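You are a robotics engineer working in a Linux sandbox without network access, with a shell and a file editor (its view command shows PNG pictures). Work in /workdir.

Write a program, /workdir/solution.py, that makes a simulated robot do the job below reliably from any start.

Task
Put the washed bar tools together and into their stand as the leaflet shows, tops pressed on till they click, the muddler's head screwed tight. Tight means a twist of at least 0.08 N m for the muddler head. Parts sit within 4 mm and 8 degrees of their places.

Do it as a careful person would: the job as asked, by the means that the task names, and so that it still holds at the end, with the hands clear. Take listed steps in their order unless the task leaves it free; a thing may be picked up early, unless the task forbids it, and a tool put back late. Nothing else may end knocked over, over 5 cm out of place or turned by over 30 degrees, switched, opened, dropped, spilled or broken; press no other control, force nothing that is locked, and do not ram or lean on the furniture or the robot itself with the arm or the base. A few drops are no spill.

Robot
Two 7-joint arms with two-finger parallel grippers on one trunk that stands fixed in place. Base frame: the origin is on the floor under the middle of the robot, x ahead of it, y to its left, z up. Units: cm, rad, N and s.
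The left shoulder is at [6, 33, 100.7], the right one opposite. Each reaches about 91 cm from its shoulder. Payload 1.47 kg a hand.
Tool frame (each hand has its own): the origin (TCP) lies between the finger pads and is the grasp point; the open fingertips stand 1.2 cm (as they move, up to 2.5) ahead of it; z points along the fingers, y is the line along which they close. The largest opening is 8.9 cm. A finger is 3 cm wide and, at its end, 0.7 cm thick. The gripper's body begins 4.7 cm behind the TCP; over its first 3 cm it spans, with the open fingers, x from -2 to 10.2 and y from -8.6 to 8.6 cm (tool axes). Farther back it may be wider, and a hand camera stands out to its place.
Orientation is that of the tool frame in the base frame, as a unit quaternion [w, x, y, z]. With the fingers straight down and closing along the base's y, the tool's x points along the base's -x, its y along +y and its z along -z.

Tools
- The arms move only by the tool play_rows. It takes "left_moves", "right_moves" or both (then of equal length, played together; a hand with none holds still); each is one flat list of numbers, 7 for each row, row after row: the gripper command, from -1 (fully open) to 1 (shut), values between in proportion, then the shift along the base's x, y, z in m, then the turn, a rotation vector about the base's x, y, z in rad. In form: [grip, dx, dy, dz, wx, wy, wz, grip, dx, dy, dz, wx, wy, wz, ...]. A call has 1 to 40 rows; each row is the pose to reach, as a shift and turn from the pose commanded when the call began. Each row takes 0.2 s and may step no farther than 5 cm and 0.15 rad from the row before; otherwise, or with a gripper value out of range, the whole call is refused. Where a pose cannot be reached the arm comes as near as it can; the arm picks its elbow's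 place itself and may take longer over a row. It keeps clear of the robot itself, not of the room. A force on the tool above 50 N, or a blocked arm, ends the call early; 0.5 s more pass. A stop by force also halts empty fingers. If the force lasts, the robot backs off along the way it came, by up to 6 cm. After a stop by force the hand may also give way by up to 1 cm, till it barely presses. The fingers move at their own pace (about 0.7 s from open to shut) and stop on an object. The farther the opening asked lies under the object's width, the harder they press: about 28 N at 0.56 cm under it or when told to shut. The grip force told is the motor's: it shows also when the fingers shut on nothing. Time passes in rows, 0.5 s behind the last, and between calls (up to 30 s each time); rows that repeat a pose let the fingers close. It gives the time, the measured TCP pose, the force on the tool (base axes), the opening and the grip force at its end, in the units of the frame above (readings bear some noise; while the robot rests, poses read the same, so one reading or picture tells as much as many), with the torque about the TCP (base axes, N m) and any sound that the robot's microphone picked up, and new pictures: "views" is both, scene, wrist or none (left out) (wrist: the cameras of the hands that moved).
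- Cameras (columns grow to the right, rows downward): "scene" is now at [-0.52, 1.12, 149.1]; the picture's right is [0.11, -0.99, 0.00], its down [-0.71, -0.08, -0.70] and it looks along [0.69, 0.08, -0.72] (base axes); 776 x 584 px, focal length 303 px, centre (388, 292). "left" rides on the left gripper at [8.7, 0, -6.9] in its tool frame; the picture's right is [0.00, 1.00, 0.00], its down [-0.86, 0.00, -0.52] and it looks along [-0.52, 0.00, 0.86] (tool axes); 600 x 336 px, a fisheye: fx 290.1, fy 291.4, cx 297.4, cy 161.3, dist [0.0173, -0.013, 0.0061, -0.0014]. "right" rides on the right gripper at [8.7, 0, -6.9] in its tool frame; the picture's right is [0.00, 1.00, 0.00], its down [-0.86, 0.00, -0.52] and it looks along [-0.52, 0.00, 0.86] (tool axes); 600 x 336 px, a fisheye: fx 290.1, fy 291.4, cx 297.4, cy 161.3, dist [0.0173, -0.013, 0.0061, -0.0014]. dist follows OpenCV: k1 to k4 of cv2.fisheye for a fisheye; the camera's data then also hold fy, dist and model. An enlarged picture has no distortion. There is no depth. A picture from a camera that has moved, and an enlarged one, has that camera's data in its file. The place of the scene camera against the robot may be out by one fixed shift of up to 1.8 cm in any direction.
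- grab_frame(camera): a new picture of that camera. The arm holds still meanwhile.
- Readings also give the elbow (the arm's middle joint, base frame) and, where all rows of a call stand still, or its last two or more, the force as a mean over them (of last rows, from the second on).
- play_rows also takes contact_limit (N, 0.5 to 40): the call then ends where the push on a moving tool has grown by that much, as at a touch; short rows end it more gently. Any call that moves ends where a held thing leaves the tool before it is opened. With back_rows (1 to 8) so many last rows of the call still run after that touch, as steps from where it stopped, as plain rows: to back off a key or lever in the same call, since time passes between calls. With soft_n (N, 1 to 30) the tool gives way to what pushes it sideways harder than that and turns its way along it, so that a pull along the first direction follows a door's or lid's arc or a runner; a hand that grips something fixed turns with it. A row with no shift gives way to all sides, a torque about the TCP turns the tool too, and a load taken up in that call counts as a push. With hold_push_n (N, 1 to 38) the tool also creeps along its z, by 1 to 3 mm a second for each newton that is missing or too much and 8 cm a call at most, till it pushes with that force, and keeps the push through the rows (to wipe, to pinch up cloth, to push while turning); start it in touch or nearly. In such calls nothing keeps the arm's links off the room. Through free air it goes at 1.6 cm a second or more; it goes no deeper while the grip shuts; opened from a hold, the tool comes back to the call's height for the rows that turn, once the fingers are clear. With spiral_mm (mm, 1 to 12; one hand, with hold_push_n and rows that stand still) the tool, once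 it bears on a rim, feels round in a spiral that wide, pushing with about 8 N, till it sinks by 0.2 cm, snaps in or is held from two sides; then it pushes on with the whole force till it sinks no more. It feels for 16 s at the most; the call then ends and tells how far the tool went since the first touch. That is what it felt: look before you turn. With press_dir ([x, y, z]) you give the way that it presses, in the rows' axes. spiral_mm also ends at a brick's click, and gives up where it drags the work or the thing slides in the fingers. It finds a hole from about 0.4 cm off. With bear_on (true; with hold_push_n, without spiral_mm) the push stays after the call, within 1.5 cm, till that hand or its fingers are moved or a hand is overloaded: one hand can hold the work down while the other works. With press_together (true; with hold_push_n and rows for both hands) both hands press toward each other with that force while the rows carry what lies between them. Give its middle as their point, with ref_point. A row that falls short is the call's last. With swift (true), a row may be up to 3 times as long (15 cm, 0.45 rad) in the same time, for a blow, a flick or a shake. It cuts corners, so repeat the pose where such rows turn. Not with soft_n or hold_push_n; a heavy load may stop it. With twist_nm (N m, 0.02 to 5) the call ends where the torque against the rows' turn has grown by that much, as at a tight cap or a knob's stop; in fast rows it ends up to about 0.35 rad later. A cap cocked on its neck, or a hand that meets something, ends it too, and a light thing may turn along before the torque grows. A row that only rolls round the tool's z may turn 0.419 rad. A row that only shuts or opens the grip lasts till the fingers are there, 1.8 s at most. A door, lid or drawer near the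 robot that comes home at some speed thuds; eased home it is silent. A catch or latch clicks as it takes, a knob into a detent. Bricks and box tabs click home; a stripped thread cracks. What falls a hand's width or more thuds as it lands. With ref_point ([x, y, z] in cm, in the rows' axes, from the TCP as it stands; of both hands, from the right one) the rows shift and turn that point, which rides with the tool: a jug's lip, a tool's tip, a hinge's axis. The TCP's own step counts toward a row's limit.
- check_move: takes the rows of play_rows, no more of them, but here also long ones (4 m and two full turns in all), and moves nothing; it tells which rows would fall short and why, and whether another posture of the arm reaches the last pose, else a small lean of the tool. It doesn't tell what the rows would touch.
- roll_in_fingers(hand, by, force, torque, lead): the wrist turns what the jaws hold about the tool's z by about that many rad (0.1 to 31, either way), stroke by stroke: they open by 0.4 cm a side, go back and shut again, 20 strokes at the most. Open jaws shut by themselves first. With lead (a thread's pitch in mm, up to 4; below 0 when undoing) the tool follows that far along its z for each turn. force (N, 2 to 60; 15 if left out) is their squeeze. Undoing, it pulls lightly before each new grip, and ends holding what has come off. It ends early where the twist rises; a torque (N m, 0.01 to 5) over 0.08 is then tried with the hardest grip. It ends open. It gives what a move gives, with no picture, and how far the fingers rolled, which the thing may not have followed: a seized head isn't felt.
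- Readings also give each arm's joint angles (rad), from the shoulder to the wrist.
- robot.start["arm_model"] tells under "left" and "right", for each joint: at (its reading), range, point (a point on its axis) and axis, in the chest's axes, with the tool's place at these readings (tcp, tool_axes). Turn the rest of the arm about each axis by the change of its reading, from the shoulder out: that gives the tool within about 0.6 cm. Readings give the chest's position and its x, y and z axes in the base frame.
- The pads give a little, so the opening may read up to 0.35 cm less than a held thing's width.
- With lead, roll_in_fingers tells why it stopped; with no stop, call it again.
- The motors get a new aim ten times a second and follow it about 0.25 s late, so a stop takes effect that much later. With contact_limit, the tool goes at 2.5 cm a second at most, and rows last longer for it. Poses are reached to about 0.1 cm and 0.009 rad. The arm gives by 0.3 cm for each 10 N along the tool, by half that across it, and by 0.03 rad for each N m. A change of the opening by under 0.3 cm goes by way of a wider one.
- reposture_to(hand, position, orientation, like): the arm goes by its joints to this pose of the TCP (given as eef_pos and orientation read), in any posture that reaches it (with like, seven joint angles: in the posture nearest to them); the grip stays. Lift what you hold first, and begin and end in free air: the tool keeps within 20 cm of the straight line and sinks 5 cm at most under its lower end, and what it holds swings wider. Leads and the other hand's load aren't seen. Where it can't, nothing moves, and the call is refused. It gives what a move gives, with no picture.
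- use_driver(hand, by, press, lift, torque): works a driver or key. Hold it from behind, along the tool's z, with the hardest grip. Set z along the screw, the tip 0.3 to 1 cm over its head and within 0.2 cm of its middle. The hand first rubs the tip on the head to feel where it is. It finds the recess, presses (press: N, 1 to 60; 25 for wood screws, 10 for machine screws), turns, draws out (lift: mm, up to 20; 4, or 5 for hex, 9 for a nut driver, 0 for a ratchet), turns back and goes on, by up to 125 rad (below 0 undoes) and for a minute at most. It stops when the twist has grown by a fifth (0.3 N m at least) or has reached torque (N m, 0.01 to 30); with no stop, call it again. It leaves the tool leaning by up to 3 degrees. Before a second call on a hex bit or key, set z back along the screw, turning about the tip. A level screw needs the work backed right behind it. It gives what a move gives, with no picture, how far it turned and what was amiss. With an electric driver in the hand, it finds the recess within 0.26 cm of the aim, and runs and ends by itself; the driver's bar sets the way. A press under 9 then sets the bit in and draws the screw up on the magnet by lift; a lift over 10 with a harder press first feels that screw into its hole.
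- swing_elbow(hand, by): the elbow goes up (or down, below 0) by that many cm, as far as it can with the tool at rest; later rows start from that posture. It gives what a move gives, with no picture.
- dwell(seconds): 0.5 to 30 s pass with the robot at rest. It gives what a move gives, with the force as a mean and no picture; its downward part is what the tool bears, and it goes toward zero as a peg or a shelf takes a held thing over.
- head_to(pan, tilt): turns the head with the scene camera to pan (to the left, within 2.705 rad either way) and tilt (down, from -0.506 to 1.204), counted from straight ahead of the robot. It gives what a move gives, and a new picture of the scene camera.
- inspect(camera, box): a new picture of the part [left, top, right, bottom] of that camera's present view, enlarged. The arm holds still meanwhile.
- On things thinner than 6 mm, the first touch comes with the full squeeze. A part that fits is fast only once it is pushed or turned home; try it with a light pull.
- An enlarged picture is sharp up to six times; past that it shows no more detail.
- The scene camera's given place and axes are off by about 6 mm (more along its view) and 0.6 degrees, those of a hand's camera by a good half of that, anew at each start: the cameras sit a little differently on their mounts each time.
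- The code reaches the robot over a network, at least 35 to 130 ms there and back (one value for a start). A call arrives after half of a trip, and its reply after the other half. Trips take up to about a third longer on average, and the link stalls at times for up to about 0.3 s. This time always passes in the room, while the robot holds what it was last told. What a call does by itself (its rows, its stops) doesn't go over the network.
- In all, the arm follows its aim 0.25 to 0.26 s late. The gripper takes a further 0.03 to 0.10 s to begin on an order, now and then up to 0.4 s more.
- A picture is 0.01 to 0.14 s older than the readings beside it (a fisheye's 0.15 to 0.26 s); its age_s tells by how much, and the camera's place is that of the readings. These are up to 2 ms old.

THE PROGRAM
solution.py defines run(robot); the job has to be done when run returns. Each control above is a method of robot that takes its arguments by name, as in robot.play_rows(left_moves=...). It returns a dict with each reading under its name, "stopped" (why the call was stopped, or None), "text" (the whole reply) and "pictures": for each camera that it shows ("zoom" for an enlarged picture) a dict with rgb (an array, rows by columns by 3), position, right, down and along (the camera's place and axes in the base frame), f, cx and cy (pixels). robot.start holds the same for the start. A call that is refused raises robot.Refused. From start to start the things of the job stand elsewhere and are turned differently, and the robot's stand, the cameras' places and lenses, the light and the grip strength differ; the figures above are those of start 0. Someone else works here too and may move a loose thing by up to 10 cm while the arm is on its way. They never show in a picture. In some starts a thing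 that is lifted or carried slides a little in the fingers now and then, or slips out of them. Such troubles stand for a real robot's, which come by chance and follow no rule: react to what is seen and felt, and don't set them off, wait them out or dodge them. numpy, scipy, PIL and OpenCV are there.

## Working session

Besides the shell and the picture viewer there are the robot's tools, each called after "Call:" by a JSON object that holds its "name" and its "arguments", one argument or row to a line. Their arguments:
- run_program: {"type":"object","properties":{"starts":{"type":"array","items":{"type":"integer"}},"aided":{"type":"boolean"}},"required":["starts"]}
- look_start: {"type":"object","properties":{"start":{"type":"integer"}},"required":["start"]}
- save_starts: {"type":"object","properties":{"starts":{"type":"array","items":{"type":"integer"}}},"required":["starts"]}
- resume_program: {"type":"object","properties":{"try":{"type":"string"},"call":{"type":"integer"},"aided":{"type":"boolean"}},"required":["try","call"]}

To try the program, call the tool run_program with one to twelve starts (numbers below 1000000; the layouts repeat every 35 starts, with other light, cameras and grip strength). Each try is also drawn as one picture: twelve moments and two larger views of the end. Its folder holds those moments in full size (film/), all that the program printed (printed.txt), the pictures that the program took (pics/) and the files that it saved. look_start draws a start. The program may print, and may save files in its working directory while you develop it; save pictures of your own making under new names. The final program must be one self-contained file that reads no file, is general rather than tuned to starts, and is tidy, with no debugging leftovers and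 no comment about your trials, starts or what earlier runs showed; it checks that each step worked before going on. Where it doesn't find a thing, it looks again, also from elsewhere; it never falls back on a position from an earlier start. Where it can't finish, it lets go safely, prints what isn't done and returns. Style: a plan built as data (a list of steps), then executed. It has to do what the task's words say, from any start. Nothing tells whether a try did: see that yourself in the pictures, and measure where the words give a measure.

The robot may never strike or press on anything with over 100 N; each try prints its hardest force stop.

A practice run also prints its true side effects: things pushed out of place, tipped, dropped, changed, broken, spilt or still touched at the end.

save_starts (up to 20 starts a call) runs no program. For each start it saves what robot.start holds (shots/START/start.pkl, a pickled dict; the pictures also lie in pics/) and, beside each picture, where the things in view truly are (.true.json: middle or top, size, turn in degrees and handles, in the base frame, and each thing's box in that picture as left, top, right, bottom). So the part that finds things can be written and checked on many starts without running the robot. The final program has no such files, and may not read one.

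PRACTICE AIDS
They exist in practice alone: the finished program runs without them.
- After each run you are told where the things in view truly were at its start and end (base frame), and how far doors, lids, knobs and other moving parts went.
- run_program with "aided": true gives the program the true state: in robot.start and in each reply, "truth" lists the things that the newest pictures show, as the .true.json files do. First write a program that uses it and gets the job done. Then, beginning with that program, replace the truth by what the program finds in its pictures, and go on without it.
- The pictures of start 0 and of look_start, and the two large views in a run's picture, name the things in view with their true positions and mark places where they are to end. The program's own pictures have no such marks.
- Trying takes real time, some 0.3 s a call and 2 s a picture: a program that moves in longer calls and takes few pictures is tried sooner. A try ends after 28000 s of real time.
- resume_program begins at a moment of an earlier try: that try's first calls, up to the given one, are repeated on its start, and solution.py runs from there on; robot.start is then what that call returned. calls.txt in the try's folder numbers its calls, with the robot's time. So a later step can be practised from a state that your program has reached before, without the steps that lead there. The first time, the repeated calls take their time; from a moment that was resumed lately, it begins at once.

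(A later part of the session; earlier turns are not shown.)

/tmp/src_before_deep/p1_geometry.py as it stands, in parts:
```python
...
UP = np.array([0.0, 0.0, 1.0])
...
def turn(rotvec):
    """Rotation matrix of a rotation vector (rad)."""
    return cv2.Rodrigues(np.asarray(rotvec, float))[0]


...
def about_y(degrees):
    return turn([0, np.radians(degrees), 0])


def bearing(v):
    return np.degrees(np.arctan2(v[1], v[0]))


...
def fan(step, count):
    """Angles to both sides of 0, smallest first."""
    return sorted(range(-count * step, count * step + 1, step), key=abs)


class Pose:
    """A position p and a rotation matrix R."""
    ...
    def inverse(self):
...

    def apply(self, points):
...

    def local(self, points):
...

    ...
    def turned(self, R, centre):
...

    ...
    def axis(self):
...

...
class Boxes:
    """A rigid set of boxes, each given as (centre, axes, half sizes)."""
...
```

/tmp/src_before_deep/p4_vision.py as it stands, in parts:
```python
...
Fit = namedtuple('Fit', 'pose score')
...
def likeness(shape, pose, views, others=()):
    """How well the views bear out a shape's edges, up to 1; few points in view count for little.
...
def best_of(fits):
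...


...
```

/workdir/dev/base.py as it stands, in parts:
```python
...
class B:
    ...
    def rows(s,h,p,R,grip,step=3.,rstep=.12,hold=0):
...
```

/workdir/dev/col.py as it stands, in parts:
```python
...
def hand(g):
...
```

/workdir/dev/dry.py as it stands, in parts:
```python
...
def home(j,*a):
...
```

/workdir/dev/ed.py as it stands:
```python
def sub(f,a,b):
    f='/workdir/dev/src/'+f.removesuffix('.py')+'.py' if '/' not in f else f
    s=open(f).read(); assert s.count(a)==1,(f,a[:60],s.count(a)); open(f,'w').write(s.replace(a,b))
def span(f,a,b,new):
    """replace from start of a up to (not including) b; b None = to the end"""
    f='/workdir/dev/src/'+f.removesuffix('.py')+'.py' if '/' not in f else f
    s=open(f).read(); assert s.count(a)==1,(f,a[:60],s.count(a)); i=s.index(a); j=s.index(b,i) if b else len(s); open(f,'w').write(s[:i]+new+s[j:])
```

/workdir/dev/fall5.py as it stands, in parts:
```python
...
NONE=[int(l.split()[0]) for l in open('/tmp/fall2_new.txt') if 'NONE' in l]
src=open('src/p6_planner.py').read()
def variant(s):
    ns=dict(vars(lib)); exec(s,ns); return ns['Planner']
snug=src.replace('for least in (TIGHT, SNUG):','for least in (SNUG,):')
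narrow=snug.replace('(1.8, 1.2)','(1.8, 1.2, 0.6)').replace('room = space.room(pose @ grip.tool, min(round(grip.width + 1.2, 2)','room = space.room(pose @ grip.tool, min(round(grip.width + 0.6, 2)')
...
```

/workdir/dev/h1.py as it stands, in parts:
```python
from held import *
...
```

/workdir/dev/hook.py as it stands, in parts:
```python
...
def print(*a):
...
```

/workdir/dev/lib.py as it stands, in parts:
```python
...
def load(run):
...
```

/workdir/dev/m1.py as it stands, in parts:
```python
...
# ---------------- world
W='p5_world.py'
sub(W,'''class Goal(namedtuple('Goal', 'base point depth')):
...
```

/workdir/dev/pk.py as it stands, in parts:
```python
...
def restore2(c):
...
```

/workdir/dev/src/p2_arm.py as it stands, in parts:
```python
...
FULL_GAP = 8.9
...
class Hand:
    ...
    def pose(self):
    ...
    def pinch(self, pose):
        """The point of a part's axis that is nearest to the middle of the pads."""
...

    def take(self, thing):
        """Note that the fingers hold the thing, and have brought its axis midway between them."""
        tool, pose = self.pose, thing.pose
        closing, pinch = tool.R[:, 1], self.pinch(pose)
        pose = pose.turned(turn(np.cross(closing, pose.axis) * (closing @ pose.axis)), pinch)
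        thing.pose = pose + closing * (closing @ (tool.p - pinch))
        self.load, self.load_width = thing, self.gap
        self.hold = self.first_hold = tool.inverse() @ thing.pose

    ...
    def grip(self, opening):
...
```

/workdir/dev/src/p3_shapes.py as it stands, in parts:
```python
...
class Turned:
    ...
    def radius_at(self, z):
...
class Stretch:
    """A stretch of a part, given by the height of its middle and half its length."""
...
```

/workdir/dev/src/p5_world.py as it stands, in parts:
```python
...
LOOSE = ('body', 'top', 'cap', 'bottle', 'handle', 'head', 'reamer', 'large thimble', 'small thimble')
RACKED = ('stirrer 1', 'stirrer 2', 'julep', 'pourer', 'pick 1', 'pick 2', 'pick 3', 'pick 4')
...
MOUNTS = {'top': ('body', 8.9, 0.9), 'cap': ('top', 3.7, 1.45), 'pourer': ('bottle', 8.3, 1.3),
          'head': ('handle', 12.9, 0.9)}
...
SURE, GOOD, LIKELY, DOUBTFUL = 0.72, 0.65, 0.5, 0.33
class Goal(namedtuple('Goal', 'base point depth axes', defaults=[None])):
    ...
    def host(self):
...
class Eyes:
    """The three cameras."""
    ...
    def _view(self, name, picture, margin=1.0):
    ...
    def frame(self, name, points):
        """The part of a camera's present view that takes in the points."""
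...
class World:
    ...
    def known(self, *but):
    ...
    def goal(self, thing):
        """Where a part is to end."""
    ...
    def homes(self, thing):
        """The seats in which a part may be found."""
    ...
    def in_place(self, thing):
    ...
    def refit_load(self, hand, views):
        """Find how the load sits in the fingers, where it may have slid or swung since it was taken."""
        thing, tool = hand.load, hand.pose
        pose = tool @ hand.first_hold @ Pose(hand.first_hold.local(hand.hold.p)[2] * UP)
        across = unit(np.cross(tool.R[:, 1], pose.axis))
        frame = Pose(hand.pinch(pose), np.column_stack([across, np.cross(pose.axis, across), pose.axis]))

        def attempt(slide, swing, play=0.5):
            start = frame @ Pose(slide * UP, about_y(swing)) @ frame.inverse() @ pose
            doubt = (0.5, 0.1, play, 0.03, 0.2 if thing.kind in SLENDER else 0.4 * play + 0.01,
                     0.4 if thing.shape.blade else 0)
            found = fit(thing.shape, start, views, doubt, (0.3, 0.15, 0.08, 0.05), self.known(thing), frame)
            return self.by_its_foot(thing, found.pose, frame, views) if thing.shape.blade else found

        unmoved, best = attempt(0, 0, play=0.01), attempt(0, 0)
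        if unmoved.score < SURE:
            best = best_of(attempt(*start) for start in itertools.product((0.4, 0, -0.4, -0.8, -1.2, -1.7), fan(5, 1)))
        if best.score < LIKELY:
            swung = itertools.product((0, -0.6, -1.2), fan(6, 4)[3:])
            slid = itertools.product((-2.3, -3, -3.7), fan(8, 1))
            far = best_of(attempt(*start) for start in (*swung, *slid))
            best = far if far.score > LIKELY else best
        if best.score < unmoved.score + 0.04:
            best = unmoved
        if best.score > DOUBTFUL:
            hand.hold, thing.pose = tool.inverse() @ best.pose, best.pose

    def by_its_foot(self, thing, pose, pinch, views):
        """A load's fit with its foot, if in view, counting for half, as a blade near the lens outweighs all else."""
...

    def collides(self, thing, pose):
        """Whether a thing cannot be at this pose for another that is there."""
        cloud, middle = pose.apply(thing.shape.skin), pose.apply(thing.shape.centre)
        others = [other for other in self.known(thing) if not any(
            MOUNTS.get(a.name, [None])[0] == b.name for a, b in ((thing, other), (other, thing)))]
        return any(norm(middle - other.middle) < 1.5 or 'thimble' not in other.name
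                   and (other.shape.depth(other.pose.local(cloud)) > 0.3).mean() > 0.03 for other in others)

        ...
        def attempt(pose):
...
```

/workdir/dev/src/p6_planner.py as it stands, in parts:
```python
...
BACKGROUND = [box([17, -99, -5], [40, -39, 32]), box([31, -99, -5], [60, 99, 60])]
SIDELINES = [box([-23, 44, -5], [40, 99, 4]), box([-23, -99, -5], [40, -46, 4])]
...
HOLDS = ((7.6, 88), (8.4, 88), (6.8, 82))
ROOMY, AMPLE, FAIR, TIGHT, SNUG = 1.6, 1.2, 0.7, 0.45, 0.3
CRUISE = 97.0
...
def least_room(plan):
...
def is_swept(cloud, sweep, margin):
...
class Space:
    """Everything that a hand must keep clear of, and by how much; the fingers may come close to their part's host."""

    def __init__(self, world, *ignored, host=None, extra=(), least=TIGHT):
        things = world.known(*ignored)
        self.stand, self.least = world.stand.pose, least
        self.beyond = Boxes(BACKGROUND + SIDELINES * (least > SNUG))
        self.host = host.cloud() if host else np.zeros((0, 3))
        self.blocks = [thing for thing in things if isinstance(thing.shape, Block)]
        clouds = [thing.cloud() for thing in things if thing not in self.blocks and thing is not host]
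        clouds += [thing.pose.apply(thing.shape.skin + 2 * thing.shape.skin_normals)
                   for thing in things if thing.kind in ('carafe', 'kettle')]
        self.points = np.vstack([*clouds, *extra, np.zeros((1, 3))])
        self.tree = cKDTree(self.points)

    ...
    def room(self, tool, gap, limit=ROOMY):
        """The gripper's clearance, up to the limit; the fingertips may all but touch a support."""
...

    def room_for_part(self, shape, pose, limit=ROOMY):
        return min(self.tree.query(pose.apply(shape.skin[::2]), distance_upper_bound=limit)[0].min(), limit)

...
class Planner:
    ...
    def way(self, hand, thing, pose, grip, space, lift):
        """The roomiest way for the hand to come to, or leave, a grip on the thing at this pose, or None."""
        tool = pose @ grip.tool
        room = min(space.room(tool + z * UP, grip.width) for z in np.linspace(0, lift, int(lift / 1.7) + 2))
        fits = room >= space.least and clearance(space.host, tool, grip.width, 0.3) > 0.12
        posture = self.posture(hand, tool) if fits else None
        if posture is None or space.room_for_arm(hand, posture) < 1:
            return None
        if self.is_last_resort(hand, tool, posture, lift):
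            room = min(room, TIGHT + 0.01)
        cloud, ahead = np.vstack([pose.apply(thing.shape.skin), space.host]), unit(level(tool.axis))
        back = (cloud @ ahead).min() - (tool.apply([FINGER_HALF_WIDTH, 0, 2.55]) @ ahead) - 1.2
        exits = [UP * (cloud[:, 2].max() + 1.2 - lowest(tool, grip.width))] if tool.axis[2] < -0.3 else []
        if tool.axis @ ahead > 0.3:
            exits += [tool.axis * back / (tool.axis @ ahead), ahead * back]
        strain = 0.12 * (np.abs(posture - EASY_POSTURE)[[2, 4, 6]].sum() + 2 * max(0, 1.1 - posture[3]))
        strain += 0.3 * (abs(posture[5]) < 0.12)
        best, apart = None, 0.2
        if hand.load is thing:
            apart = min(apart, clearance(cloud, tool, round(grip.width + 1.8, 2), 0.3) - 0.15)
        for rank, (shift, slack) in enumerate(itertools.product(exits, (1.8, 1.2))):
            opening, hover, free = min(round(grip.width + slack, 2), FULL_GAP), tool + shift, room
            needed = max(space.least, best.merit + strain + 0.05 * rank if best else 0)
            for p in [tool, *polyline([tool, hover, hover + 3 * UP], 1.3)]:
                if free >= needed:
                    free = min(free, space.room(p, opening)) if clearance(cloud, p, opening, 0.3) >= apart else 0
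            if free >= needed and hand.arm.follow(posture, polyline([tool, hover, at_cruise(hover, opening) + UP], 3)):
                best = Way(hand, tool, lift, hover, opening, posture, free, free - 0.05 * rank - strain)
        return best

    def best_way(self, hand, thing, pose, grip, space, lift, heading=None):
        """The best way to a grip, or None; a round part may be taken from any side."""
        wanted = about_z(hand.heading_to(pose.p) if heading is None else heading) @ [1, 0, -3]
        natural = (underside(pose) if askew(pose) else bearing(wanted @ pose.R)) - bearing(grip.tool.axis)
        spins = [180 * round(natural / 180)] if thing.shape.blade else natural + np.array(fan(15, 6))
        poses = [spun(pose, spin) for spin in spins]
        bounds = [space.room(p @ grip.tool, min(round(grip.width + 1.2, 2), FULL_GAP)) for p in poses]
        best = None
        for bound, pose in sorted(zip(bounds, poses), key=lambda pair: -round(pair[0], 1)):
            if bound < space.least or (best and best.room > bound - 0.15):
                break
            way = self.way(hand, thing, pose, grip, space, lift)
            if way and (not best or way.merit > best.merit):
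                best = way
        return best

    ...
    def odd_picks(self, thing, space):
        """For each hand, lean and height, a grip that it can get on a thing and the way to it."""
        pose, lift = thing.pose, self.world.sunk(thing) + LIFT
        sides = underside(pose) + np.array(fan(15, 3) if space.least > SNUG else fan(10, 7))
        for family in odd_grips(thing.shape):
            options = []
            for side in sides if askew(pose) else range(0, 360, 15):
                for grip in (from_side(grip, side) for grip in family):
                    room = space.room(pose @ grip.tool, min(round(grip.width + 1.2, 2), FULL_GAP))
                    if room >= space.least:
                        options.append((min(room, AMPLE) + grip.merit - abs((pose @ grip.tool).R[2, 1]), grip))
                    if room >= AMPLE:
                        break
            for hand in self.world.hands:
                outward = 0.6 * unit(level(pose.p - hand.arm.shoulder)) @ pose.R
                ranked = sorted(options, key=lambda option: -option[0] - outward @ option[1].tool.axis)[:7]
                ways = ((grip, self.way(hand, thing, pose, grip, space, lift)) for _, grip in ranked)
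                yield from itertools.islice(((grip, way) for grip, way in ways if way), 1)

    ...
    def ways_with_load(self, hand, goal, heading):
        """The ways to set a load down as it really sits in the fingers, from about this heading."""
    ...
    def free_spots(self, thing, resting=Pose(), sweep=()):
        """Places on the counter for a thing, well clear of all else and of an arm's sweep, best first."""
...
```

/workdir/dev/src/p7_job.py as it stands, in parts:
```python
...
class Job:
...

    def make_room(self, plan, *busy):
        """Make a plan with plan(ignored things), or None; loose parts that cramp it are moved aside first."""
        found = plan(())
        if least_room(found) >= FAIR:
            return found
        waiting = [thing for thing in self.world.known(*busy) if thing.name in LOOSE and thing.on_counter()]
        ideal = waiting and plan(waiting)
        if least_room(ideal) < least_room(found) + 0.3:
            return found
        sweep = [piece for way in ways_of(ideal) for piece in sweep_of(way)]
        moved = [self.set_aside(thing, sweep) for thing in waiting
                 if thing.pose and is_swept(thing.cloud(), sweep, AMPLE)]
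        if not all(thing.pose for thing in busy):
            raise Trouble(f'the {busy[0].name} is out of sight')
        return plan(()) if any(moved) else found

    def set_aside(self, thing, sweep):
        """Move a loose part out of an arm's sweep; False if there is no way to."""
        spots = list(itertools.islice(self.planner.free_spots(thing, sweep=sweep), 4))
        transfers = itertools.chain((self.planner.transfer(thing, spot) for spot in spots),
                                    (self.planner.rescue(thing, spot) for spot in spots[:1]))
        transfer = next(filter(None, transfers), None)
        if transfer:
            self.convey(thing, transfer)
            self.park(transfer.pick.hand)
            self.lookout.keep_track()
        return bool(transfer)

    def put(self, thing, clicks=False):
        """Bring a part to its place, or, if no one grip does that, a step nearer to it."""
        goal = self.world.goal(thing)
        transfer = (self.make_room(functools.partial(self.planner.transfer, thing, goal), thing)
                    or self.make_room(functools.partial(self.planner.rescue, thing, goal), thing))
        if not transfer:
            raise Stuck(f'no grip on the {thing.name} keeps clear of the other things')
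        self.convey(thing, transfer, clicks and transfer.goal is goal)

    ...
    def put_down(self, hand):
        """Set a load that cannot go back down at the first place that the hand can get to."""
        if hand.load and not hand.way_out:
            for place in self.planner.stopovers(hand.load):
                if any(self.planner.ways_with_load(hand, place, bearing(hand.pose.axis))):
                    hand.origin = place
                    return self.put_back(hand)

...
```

```bash
cd /workdir/dev; export OMP_NUM_THREADS=1; grep -n -A3 "def radius_at" src/p3_shapes.py; grep -n -A4 "^def fan" src/p1_geometry.py; cat > _e.py <<'EOF'
from ed import *
sub('p5_world', """        def attempt(slide, swing, play=0.5):
            start = frame @ Pose(slide * UP, about_y(swing)) @ frame.inverse() @ pose
""", """        def attempt(slide, swing, origin=pose, play=0.5):
            start = frame @ Pose(slide * UP, about_y(swing)) @ frame.inverse() @ origin
""")
sub('p5_world', """self.known(thing), frame)
            return self.by_its_foot(""", """self.known(thing), frame)
            if not hand.has_room_for(thing.shape, found.pose):
                return Fit(found.pose, -1)
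            return self.by_its_foot(""")
sub('p5_world', """            best = far if far.score > LIKELY else best
""", """            best = far if far.score > LIKELY else best
        if best.score > LIKELY and (pose.inverse() @ best.pose).tilt > 6:
            best = best_of([best, *(attempt(0, swing, best.pose) for swing in fan(2.5, 3))])
""")
sub('p2_arm', """    def take(self, thing):
""", """    def has_room_for(self, shape, pose):
        \"\"\"Whether a part at this pose is no wider between the pads than they are apart.\"\"\"
        return shape.radius_at(pose.local(self.pinch(pose))[2] + np.array(fan(0.8, 1))).max() < self.gap / 2 + 0.3

    def take(self, thing):
""")
# last-resort grips
sub('p6_planner', "ROOMY, AMPLE, FAIR, TIGHT, SNUG = 1.6, 1.2, 0.7, 0.45, 0.3", "ROOMY, AMPLE, FAIR, TIGHT, SNUG, BARE = 1.6, 1.2, 0.7, 0.45, 0.3, 0.15")
sub('p6_planner', """        self.beyond = Boxes(BACKGROUND + SIDELINES * (least > SNUG))
""", """        self.beyond = Boxes(BACKGROUND + SIDELINES if least > BARE else BACKGROUND)
        self.slacks = (1.8, 1.2) if least > BARE else (1.2, 0.6)
""")
sub('p6_planner', '''    """Everything that a hand must keep clear of, and by how much; the fingers may come close to their part's host."""
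''', '''    """Everything that a hand must keep clear of, and by how much; the fingers may come close to their part's host.

    The slacks tell how much wider than a part the fingers open there.
    """
''')
sub('p6_planner', "itertools.product(exits, (1.8, 1.2))", "itertools.product(exits, space.slacks)")
sub('p6_planner', "fan(15, 3) if space.least > SNUG else", "fan(15, 3) if space.least > BARE else")
sub('p6_planner', "bounds = [space.room(p @ grip.tool, min(round(grip.width + 1.2, 2), FULL_GAP)) for p in poses]", "bounds = [space.room_for_grip(grip, pose) for pose in poses]")
sub('p6_planner', "room = space.room(pose @ grip.tool, min(round(grip.width + 1.2, 2), FULL_GAP))", "room = space.room_for_grip(grip, pose)")
sub('p6_planner', """    def room_for_part(self""", """    def room_for_grip(self, grip, pose):
        return self.room(pose @ grip.tool, min(round(grip.width + min(self.slacks), 2), FULL_GAP))

    def room_for_part(self""")
# seated parts may be moved aside as a last resort
sub('p5_world', """    def collides(self, thing, pose):
""", """    def single_parts(self, *but):
        \"\"\"The parts of the job that are neither on another nor under one.\"\"\"
        joined = [part for name in MOUNTS if self.in_place(self[name])
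                  for part in (self[name], self.goal(self[name]).host)]
        return [thing for thing in self.known(*but, *joined) if thing.name in LOOSE + RACKED]

    def collides(self, thing, pose):
""")
sub('p7_job', '''    def make_room(self, plan, *busy):
        """Make a plan with plan(ignored things), or None; loose parts that cramp it are moved aside first."""
''', '''    def make_room(self, plan, *busy, unseat=False):
        """Make a plan with plan(ignored things), or None; loose parts that cramp it are moved aside first.

        With unseat, so are parts that stand in their holes, if nothing else helps.
        """
''')
sub('p7_job', """        ideal = waiting and plan(waiting)
        if least_room(ideal) < least_room(found) + 0.3:
            return found
""", """        ideal = waiting and plan(waiting)
        if unseat and not (found or ideal):
            waiting = self.world.single_parts(*busy, self.world.goal(busy[0]).host)
            ideal = plan(waiting)
        if not ideal or found and least_room(ideal) < least_room(found) + 0.3:
            return found
""")
sub('p7_job', '''        """Move a loose part out of an arm's sweep; False if there is no way to."""
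        spots = list(itertools.islice(self.planner.free_spots(thing, sweep=sweep), 4))
''', '''        """Move a part out of an arm's sweep, to the counter or to its other seat; False if there is no way to."""
        if thing.name in LOOSE:
            spots = list(itertools.islice(self.planner.free_spots(thing, sweep=sweep), 4))
        else:
            spots = [home for home in self.world.homes(thing) if not self.world.collides(thing, home.pose)
                     and not is_swept(home.pose.apply(thing.shape.skin), sweep, AMPLE)]
''')
sub('p7_job', "self.planner.rescue, thing, goal), thing))", "self.planner.rescue, thing, goal), thing, unseat=True))")
sub('p7_job', """                if any(self.planner.ways_with_load(hand, place, bearing(hand.pose.axis))):
""", """                tried = place.base and place.base is hand.origin.base
                if not tried and any(self.planner.ways_with_load(hand, place, bearing(hand.pose.axis))):
""")
EOF
python3 _e.py; (python3 pk1.py h > /tmp/pk_h1.txt 2>&1 &); python3 pk1.py p | sed 's/head\[[^]]*\]//; s/moved\[[^]]*\]//'
```

```text
47:    def radius_at(self, z):
48-        return np.interp(z, self.z[1:-1], self.r[1:-1], left=0, right=0)
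49-
50-    def sag(self, axes):
72:def fan(step, count):
73-    """Angles to both sides of 0, smallest first."""
74-    return sorted(range(-count * step, count * step + 1, step), key=abs)
75-
76-
Traceback (most recent call last):
  File "/workdir/dev/pk1.py", line 8, in <module>
    j.world.refit_load(h,views); new=t.pose
    ~~~~~~~~~~~~~~~~~~^^^^^^^^^
  File "/workdir/dev/src/p5_world.py", line 215, in refit_load
    unmoved, best = attempt(0, 0, play=0.01), attempt(0, 0)
                    ~~~~~~~^^^^^^^^^^^^^^^^^
  File "/workdir/dev/src/p5_world.py", line 211, in attempt
    if not hand.has_room_for(thing.shape, found.pose):
           ~~~~~~~~~~~~~~~~~^^^^^^^^^^^^^^^^^^^^^^^^^
  File "/workdir/dev/src/p2_arm.py", line 155, in has_room_for
    return shape.radius_at(pose.local(self.pinch(pose))[2] + np.array(fan(0.8, 1))).max() < self.gap / 2 + 0.3
                                                                      ~~~^^^^^^^^
  File "/workdir/dev/src/p1_geometry.py", line 74, in fan
    return sorted(range(-count * step, count * step + 1, step), key=abs)
                  ~~~~~^^^^^^^^^^^^^^^^^^^^^^^^^^^^^^^^^^^^^^^
TypeError: 'float' object cannot be interpreted as an integer
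```

```bash
cd /workdir/dev; export OMP_NUM_THREADS=1; cat > _e.py <<'EOF'
from ed import *
sub('p1_geometry', "return sorted(range(-count * step, count * step + 1, step), key=abs)", "return [step * i for i in sorted(range(-count, count + 1), key=abs)]")
sub('p1_geometry', "Angles to both sides of 0", "Steps to both sides of 0")
sub('p6_planner', "for least in (TIGHT, SNUG):", "for least in (TIGHT, BARE):")
EOF
python3 _e.py; (python3 pk1.py h > /tmp/pk_h1.txt 2>&1; for k in 0 1; do python3 h1.py $k b; done > /tmp/hb_v4.txt 2>&1 ) & python3 pk1.py p | sed 's/head\[[^]]*\]//; s/moved\[[^]]*\]//'; for k in 0 1; do python3 h1.py $k n; done > /tmp/hn_v4.txt 2>&1; wait; diff <(sed 's/ [0-9]*s$//' /tmp/pk_h0.txt) <(sed 's/ [0-9]*s$//' /tmp/pk_h1.txt); for x in b n; do wc -l /tmp/h${x}_v[34].txt | head -2; diff <(sed 's/ [0-9]*s$//' /tmp/h${x}_v3.txt | sort) <(sed 's/ [0-9]*s$//' /tmp/h${x}_v4.txt | sort) | cut -c1-170 | head -30; done
```

```text
027_start57 703_ pick 1  1 foot[-4.19  0.14  4.61]  angle  58 ( 58)  like 0.81 0.73 n [299, 81] 0s
027_start57 733_ pick 2  1 foot[-4.04  0.16  4.71]  angle  57 ( 57)  like 0.81 0.76 n [296, 82] 0s
027_start57 766_ pick 3  1 foot[-4.19  0.14  4.64]  angle  58 ( 58)  like 0.79 0.74 n [305, 106] 0s
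027_start57 796_ pick 4  1 foot[-5.62  0.24  2.47]  angle  83 ( 58)  like 0.68 0.62 n [285, 73] 2s
027_start57 802_ pick 4  2 foot[-5.62  0.20  2.26]  angle  84 ( 58)  like 0.74 0.70 n [292, 76] 2s
027_start57 808_ pick 4  3 foot[-5.68  0.18  2.28]  angle  84 ( 58)  like 0.77 0.60 n [289, 106] 1s
027_start57 814_ pick 4  4 foot[-5.67  0.17  2.33]  angle  84 ( 58)  like 0.77 0.63 n [296, 100] 1s
027_start57 825_ pick 4  5 foot[-5.67  0.19  2.42]  angle  84 ( 58)  like 0.78 0.59 n [292, 102] 1s
027_start57 831_ pick 4  6 foot[-5.69  0.18  2.24]  angle  85 ( 58)  like 0.78 0.62 n [291, 106] 1s
027_start57 837_ pick 4  7 foot[-5.67  0.18  2.29]  angle  84 ( 58)  like 0.79 0.63 n [294, 99] 1s
027_start57 846_ pick 4  8 foot[-5.66  0.18  2.35]  angle  84 ( 58)  like 0.77 0.61 n [293, 102] 1s
027_start57 852_ pick 4  9 foot[-5.68  0.18  2.25]  angle  85 ( 58)  like 0.78 0.61 n [292, 106] 1s
027_start57 863_ pick 4 10 foot[-5.67  0.18  2.29]  angle  84 ( 58)  like 0.76 0.61 n [292, 105] 1s
027_start57 901_ pick 4 15 foot[-5.72  0.16  1.93]  angle  87 ( 58)  like 0.74 0.71 n [297, 104] 1s
027_start57 944_ pick 4 20 foot[-5.70  0.17  2.03]  angle  86 ( 58)  like 0.76 0.66 n [295, 105] 1s
027_start57 984_ pick 4 25 foot[-5.67  0.18  2.37]  angle  84 ( 58)  like 0.78 0.60 n [287, 105] 1s
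027_start57 1024 pick 4 30 foot[-5.71  0.16  1.92]  angle  87 ( 58)  like 0.72 0.75 n [297, 105] 1s
027_start57 1074 pick 4 35 foot[-5.68  0.17  2.25]  angle  85 ( 58)  like 0.77 0.60 n [291, 106] 1s
027_start57 1123 pick 4 40 foot[-5.69  0.17  2.00]  angle  86 ( 58)  like 0.75 0.69 n [297, 105] 1s
027_start57 1174 pick 4 45 foot[-5.71  0.17  1.92]  angle  87 ( 58)  like 0.74 0.71 n [297, 104] 1s
027_start66 766_ pick 3  1 foot[-5.70 -0.00  2.35]  angle  83 ( 57)  like 0.82 0.55 n [263, 47] 2s
027_start66 772_ pick 3  2 foot[-5.66  0.00  2.33]  angle  83 ( 57)  like 0.88 0.70 n [283, 70] 2s
027_start66 777_ pick 3  3 foot[-5.68  0.01  2.32]  angle  83 ( 57)  like 0.88 0.66 n [284, 69] 2s
027_start66 782_ pick 3  4 foot[-5.67  0.01  2.33]  angle  83 ( 57)  like 0.88 0.70 n [283, 70] 2s
027_start66 787_ pick 3  5 foot[-5.67  0.01  2.33]  angle  83 ( 57)  like 0.89 0.66 n [284, 69] 2s
  101 /tmp/hb_v3.txt
  101 /tmp/hb_v4.txt
  157 /tmp/hn_v3.txt
  157 /tmp/hn_v4.txt
3,4c3,4
< 021_start50 211  reamer    1 r foot[ 0.01  0.05  0.07] top[-0.18  0.08  0.06] spin   -0 like 0.24 0.93 -> 0.43 0.98 T[ 0.18 -0.04  0.03] -37
< 021_start50 416  reamer    1 r foot[ 0.05 -0.09  0.00] top[ 0.04  0.01  0.00] spin    0 like 0.22 0.93 -> 0.28 0.91 T[ 0.03  0.02  0.03] -37
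---
> 021_start50 211  reamer    1 r foot[ 0.02  0.04  0.00] top[-0.12  0.07  0.00] spin   -0 like 0.26 0.93 -> 0.43 0.97 T[ 0.15 -0.04 -0.03] -37
> 021_start50 416  reamer    1 r foot[ 0.05 -0.08  0.00] top[-0.06 -0.05  0.00] spin   -0 like 0.23 0.93 -> 0.31 0.91 T[ 0.07  0.06  0.03] -37
22c22
< 021_start71 310  reamer    1 r foot[-0.01 -0.11  0.00] top[-0.03  0.03  0.00] spin    0 like 0.38 0.78 -> 0.44 0.84 T[-0.07  0.03 -0.04]  37
---
> 021_start71 310  reamer    1 r foot[-0.01 -0.12  0.00] top[-0.02  0.03  0.00] spin    0 like 0.39 0.78 -> 0.44 0.84 T[-0.08  0.03 -0.04]  37
38,39c38,39
< 021_start72 200  reamer    1 r foot[-0.01 -0.04 -0.00] top[-0.06  0.02 -0.00] spin   -0 like 0.25 0.92 -> 0.31 0.91 T[ 0.10  0.03  0.04]  13
< 021_start72 300  reamer    1 r foot[-0.01 -0.09  0.00] top[-0.07  0.01  0.00] spin   -0 like 0.21 0.82 -> 0.29 0.87 T[ 0.08  0.06  0.03]  13
---
> 021_start72 200  reamer    1 r foot[-0.03 -0.04  0.17] top[-0.24  0.11  0.17] spin   -0 like 0.26 0.92 -> 0.45 0.93 T[ 0.21 -0.01  0.21]  13
> 021_start72 300  reamer    1 r foot[-0.01 -0.09  0.00] top[-0.11  0.02  0.00] spin   -0 like 0.21 0.82 -> 0.31 0.87 T[ 0.10  0.06  0.03]  13
53,54c53,54
< 021_start73 204  reamer    1 r foot[-0.06  0.03  0.00] top[-0.06  0.11  0.00] spin    0 like 0.32 0.88 -> 0.47 0.92 T[ 0.09 -0.05  0.00]  88
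< 021_start73 304  reamer    1 r foot[-0.07  0.03  0.00] top[-0.06  0.09  0.00] spin    0 like 0.30 0.79 -> 0.48 0.82 T[ 0.04 -0.08  0.00]  88
---
> 021_start73 204  reamer    1 r foot[-0.06  0.04  0.00] top[-0.07  0.06  0.00] spin    0 like 0.34 0.88 -> 0.47 0.94 T[ 0.09 -0.03  0.00]  88
> 021_start73 304  reamer    1 r foot[-0.07  0.03  0.00] top[-0.06  0.08  0.00] spin    0 like 0.33 0.79 -> 0.49 0.82 T[ 0.04 -0.08  0.00]  88
69,70c69,70
< 021_start74 200  reamer    1 r foot[ 0.63 -0.18  0.66] top[-0.45  0.14  0.61] spin   -0 like 0.27 0.81 -> 0.38 0.94 T[-0.17  0.10  0.62] -10
< 021_start74 295  reamer    1 r foot[ 0.02 -0.10  0.00] top[ 0.01 -0.00  0.00] spin   -0 like 0.17 0.86 -> 0.30 0.87 T[-0.05 -0.02 -0.03] -10
---
> 021_start74 200  reamer    1 r foot[ 0.76 -0.25  0.75] top[-0.57  0.18  0.68] spin   -0 like 0.28 0.81 -> 0.39 0.94 T[-0.18  0.11  0.70] -10
> 021_start74 295  reamer    1 r foot[-0.01 -0.10  0.27] top[ 0.10  0.03  0.26] spin    0 like 0.15 0.86 -> 0.38 0.87 T[-0.06 -0.04  0.23] -10
73,75c73,75
< 021_start74 392  pourer    1 r foot[-0.55 -0.02  0.06] top[-0.04 -0.05  0.03] spin    0 like 0.27 0.04 -> 0.67 0.55 
```

```bash
cd /workdir/dev; export OMP_NUM_THREADS=1; diff <(sed 's/ [0-9]*s$//' /tmp/hn_v3.txt | sort) <(sed 's/ [0-9]*s$//' /tmp/hn_v4.txt | sort) | grep '^[<>]' | grep -v reamer | cut -c1-170; cat > pk2.py <<'EOF'
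from pk import *
Eyes._view.__defaults__=(-.7,)
C=[c for c in pickle.load(open('picks.pkl','rb')) if not c['hook'] and c['nth'] in(1,2,4,30) and c['name']+c['run'][-2:] in('pick 457','pick 366')]
ims=[]
for c in C:
    j,h,views=restore2(c); t=h.load; o=j.world.known(t); j.world.refit_load(h,views); ang=lambda p:np.degrees(np.arctan2(p.axis[0],-p.axis[2]))
    foot=Stretch(t.shape,0,1); rows=[]
    for a in np.arange(78,94,1.5):
        p=t.pose.turned(turn(-h.pose.R[:,1]*np.radians(a-ang(h.hold))),t.pose.apply(8.2*UP))
        rows.append([ang(h.pose.inverse()@p),*[100*likeness(s,p,[v],o) for s in (t.shape,foot) for v in views],100*likeness(t.shape,p,views,o)])
    print(c['run'],c['n'],'%.1f'%ang(h.hold)); print(np.array(rows).T.round().astype(int))
    ims+=[sup(v,t,o,330) for v in views]
while len(ims)%4: ims.append(ims[0]*0)
cv2.imwrite('/tmp/a.png',np.vstack([np.hstack(ims[i:i+4]) for i in range(0,12,4)])[...,::-1])
EOF
python3 pk2.py
```

```text
< 021_start74 392  pourer    1 r foot[-0.55 -0.02  0.06] top[-0.04 -0.05  0.03] spin    0 like 0.27 0.04 -> 0.67 0.55 
< 021_start74 397  pourer    2 r foot[-0.54 -0.03  0.06] top[-0.00  0.02  0.02] spin   -0 like 0.29 0.06 -> 0.66 0.49 
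< 021_start74 403  pourer    3 r foot[ 0.11 -0.04  0.14] top[-0.41  0.00  0.11] spin    0 like 0.26 0.13 -> 0.50 0.62 
> 021_start74 392  pourer    1 r foot[-0.43 -0.03  0.05] top[-0.24 -0.02  0.05] spin    0 like 0.27 0.04 -> 0.76 0.65 
> 021_start74 397  pourer    2 r foot[-0.47 -0.03  0.07] top[-0.14  0.02  0.05] spin   -0 like 0.29 0.06 -> 0.70 0.61 
> 021_start74 403  pourer    3 r foot[-0.53 -0.04  0.03] top[-0.08  0.02  0.01] spin    0 like 0.26 0.13 -> 0.64 0.63 
027_start57 796_zoom 82.6
[[78 80 81 82 84 86 87 88 90 92 93]
 [63 63 65 68 69 68 69 67 63 61 59]
 [59 60 61 62 62 62 61 59 57 54 51]
 [37 30 31 19 16  6 13 11  3 -6  5]
 [ 0  0  0  0  0  0  0  0  0  0  0]
 [61 62 63 65 66 65 65 64 60 58 56]]
027_start57 802_zoom 84.0
[[78 80 81 83 84 86 87 88 90 92 93]
 [67 69 71 72 74 74 73 71 69 67 64]
 [61 66 68 69 70 70 69 68 66 64 62]
 [52 47 49 42 44 36 30 20 21 17 18]
 [ 0  0  0  0  0  0  0  0  0  0  0]
 [65 68 70 71 72 72 71 69 68 66 63]]
027_start57 814_zoom 84.1
[[78 80 81 83 84 86 87 88 90 92 93]
 [69 72 74 75 77 78 78 75 73 71 68]
 [44 47 51 54 63 63 73 59 60 52 44]
 [56 56 55 55 58 60 57 39 45 33 19]
 [ 0  3  3  5 24 19 53 13 20  8  0]
 [58 61 63 65 70 71 75 68 67 63 57]]
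027_start57 1024_zoom 87.1
[[78 80 81 82 84 86 87 88 90 92 93]
 [59 61 66 69 71 72 72 70 70 68 66]
 [43 45 48 52 59 64 74 62 59 49 46]
 [53 53 55 55 58 61 58 39 50 31 18]
 [ 1  1  2  1 15 18 53 19 15  2  3]
 [51 54 57 61 66 68 73 66 65 60 57]]
027_start66 766_zoom 83.1
[[78 80 81 82 84 86 87 88 90 92 93]
 [72 74 78 79 75 72 71 70 68 65 63]
 [52 53 54 55 54 54 53 53 51 49 46]
 [46 45 52 65 48 43 43 44 45 44 48]
 [ 0  0  0  0  0  0  0  0  0  0  0]
 [64 65 68 69 67 65 64 63 61 59 57]]
027_start66 772_zoom 83.0
[[78 79 81 82 84 86 87 88 90 92 93]
 [80 83 84 87 82 77 77 74 69 64 61]
 [63 67 69 70 70 70 68 66 64 61 58]
 [54 53 52 68 48 34 40 35 39 36 50]
 [ 0  0  0  0  0  0  0  0  0  0  0]
 [72 76 78 80 77 74 73 71 67 63 60]]
027_start66 782_zoom 83.0
[[78 79 81 82 84 85 87 88 90 92 93]
 [80 83 84 87 82 79 77 80 71 66 63]
 [62 66 68 70 70 69 68 66 63 60 56]
 [56 55 54 69 51 51 45 82 51 53 50]
 [ 0  0  0  0  0  0  0  0  0  0  0]
 [72 76 77 79 77 74 73 74 68 64 60]]
```

View /tmp/a.png

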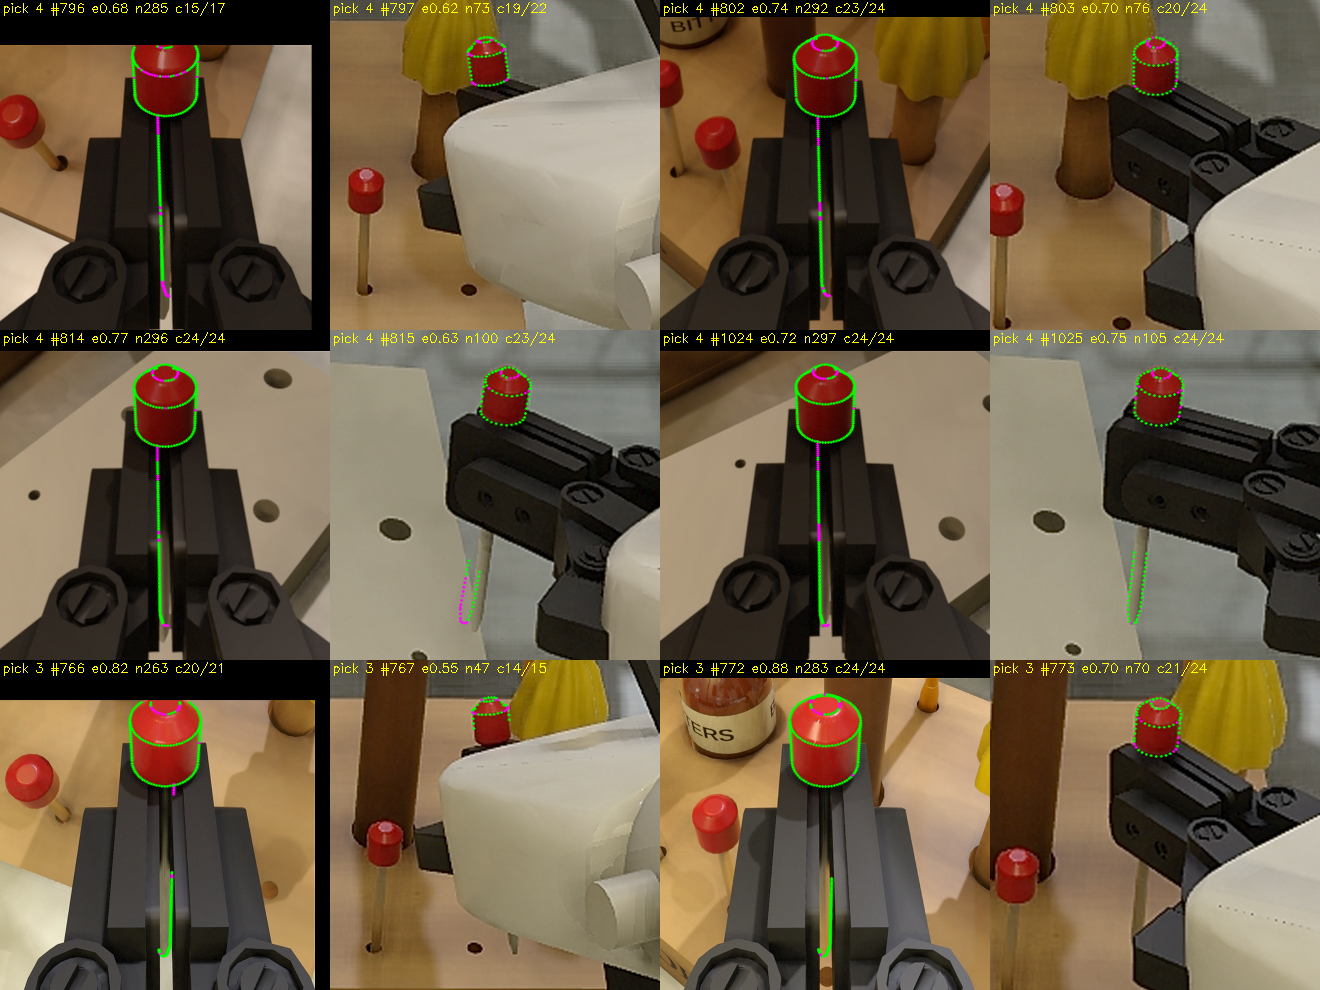

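```bash
cd /workdir; ls; wc -l solution.py dev/src/*.py; cmp solution.py dev/bak/solution_run027.py && echo same; diff -r dev/src dev/bak/src_run027 | head -300
```

```text
dev
pics
runs
shots
solution.py
start0
  2670 solution.py
   192 dev/src/p1_geometry.py
   250 dev/src/p2_arm.py
   277 dev/src/p3_shapes.py
   440 dev/src/p4_vision.py
   401 dev/src/p5_world.py
   493 dev/src/p6_planner.py
   576 dev/src/p7_job.py
    73 dev/src/p8_plan.py
  5372 total
same
diff -r dev/src/p1_geometry.py dev/bak/src_run027/p1_geometry.py
73,74c73,74
<     """Steps to both sides of 0, smallest first."""
<     return [step * i for i in sorted(range(-count, count + 1), key=abs)]
---
>     """Angles to both sides of 0, smallest first."""
>     return sorted(range(-count * step, count * step + 1, step), key=abs)
diff -r dev/src/p2_arm.py dev/bak/src_run027/p2_arm.py
153,156d152
<     def has_room_for(self, shape, pose):
<         """Whether a part at this pose is no wider between the pads than they are apart."""
<         return shape.radius_at(pose.local(self.pinch(pose))[2] + np.array(fan(0.8, 1))).max() < self.gap / 2 + 0.3
< 
diff -r dev/src/p5_world.py dev/bak/src_run027/p5_world.py
206,207c206,207
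<         def attempt(slide, swing, origin=pose, play=0.5):
<             start = frame @ Pose(slide * UP, about_y(swing)) @ frame.inverse() @ origin
---
>         def attempt(slide, swing, play=0.5):
>             start = frame @ Pose(slide * UP, about_y(swing)) @ frame.inverse() @ pose
211,212d210
<             if not hand.has_room_for(thing.shape, found.pose):
<                 return Fit(found.pose, -1)
223,224d220
<         if best.score > LIKELY and (pose.inverse() @ best.pose).tilt > 6:
<             best = best_of([best, *(attempt(0, swing, best.pose) for swing in fan(2.5, 3))])
270,275d265
< 
<     def single_parts(self, *but):
<         """The parts of the job that are neither on another nor under one."""
<         joined = [part for name in MOUNTS if self.in_place(self[name])
<                   for part in (self[name], self.goal(self[name]).host)]
<         return [thing for thing in self.known(*but, *joined) if thing.name in LOOSE + RACKED]
diff -r dev/src/p6_planner.py dev/bak/src_run027/p6_planner.py
31c31
< ROOMY, AMPLE, FAIR, TIGHT, SNUG, BARE = 1.6, 1.2, 0.7, 0.45, 0.3, 0.15
---
> ROOMY, AMPLE, FAIR, TIGHT, SNUG = 1.6, 1.2, 0.7, 0.45, 0.3
164,167c164
<     """Everything that a hand must keep clear of, and by how much; the fingers may come close to their part's host.
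< 
<     The slacks tell how much wider than a part the fingers open there.
<     """
---
>     """Everything that a hand must keep clear of, and by how much; the fingers may come close to their part's host."""
172,173c169
<         self.beyond = Boxes(BACKGROUND + SIDELINES if least > BARE else BACKGROUND)
<         self.slacks = (1.8, 1.2) if least > BARE else (1.2, 0.6)
---
>         self.beyond = Boxes(BACKGROUND + SIDELINES * (least > SNUG))
197,199d192
<     def room_for_grip(self, grip, pose):
<         return self.room(pose @ grip.tool, min(round(grip.width + min(self.slacks), 2), FULL_GAP))
< 
254c247
<         for rank, (shift, slack) in enumerate(itertools.product(exits, space.slacks)):
---
>         for rank, (shift, slack) in enumerate(itertools.product(exits, (1.8, 1.2))):
270c263
<         bounds = [space.room_for_grip(grip, pose) for pose in poses]
---
>         bounds = [space.room(p @ grip.tool, min(round(grip.width + 1.2, 2), FULL_GAP)) for p in poses]
331c324
<         sides = underside(pose) + np.array(fan(15, 3) if space.least > BARE else fan(10, 7))
---
>         sides = underside(pose) + np.array(fan(15, 3) if space.least > SNUG else fan(10, 7))
336c329
<                     room = space.room_for_grip(grip, pose)
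---
>                     room = space.room(pose @ grip.tool, min(round(grip.width + 1.2, 2), FULL_GAP))
364c357
<         for least in (TIGHT, BARE):
---
>         for least in (TIGHT, SNUG):
diff -r dev/src/p7_job.py dev/bak/src_run027/p7_job.py
436,440c436,437
<     def make_room(self, plan, *busy, unseat=False):
<         """Make a plan with plan(ignored things), or None; loose parts that cramp it are moved aside first.
< 
<         With unseat, so are parts that stand in their holes, if nothing else helps.
<         """
---
>     def make_room(self, plan, *busy):
>         """Make a plan with plan(ignored things), or None; loose parts that cramp it are moved aside first."""
446,449c443
<         if unseat and not (found or ideal):
<             waiting = self.world.single_parts(*busy, self.world.goal(busy[0]).host)
<             ideal = plan(waiting)
<         if not ideal or found and least_room(ideal) < least_room(found) + 0.3:
---
>         if least_room(ideal) < least_room(found) + 0.3:
459,464c453,454
<         """Move a part out of an arm's sweep, to the counter or to its other seat; False if there is no way to."""
<         if thing.name in LOOSE:
<             spots = list(itertools.islice(self.planner.free_spots(thing, sweep=sweep), 4))
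<         else:
<             spots = [home for home in self.world.homes(thing) if not self.world.collides(thing, home.pose)
<                      and not is_swept(home.pose.apply(thing.shape.skin), sweep, AMPLE)]
---
>         """Move a loose part out of an arm's sweep; False if there is no way to."""
>         spots = list(itertools.islice(self.planner.free_spots(thing, sweep=sweep), 4))
478c468
<                     or self.make_room(functools.partial(self.planner.rescue, thing, goal), thing, unseat=True))
---
>                     or self.make_room(functools.partial(self.planner.rescue, thing, goal), thing))
545,546c535
<                 tried = place.base and place.base is hand.origin.base
<                 if not tried and any(self.planner.ways_with_load(hand, place, bearing(hand.pose.axis))):
---
>                 if any(self.planner.ways_with_load(hand, place, bearing(hand.pose.axis))):
```

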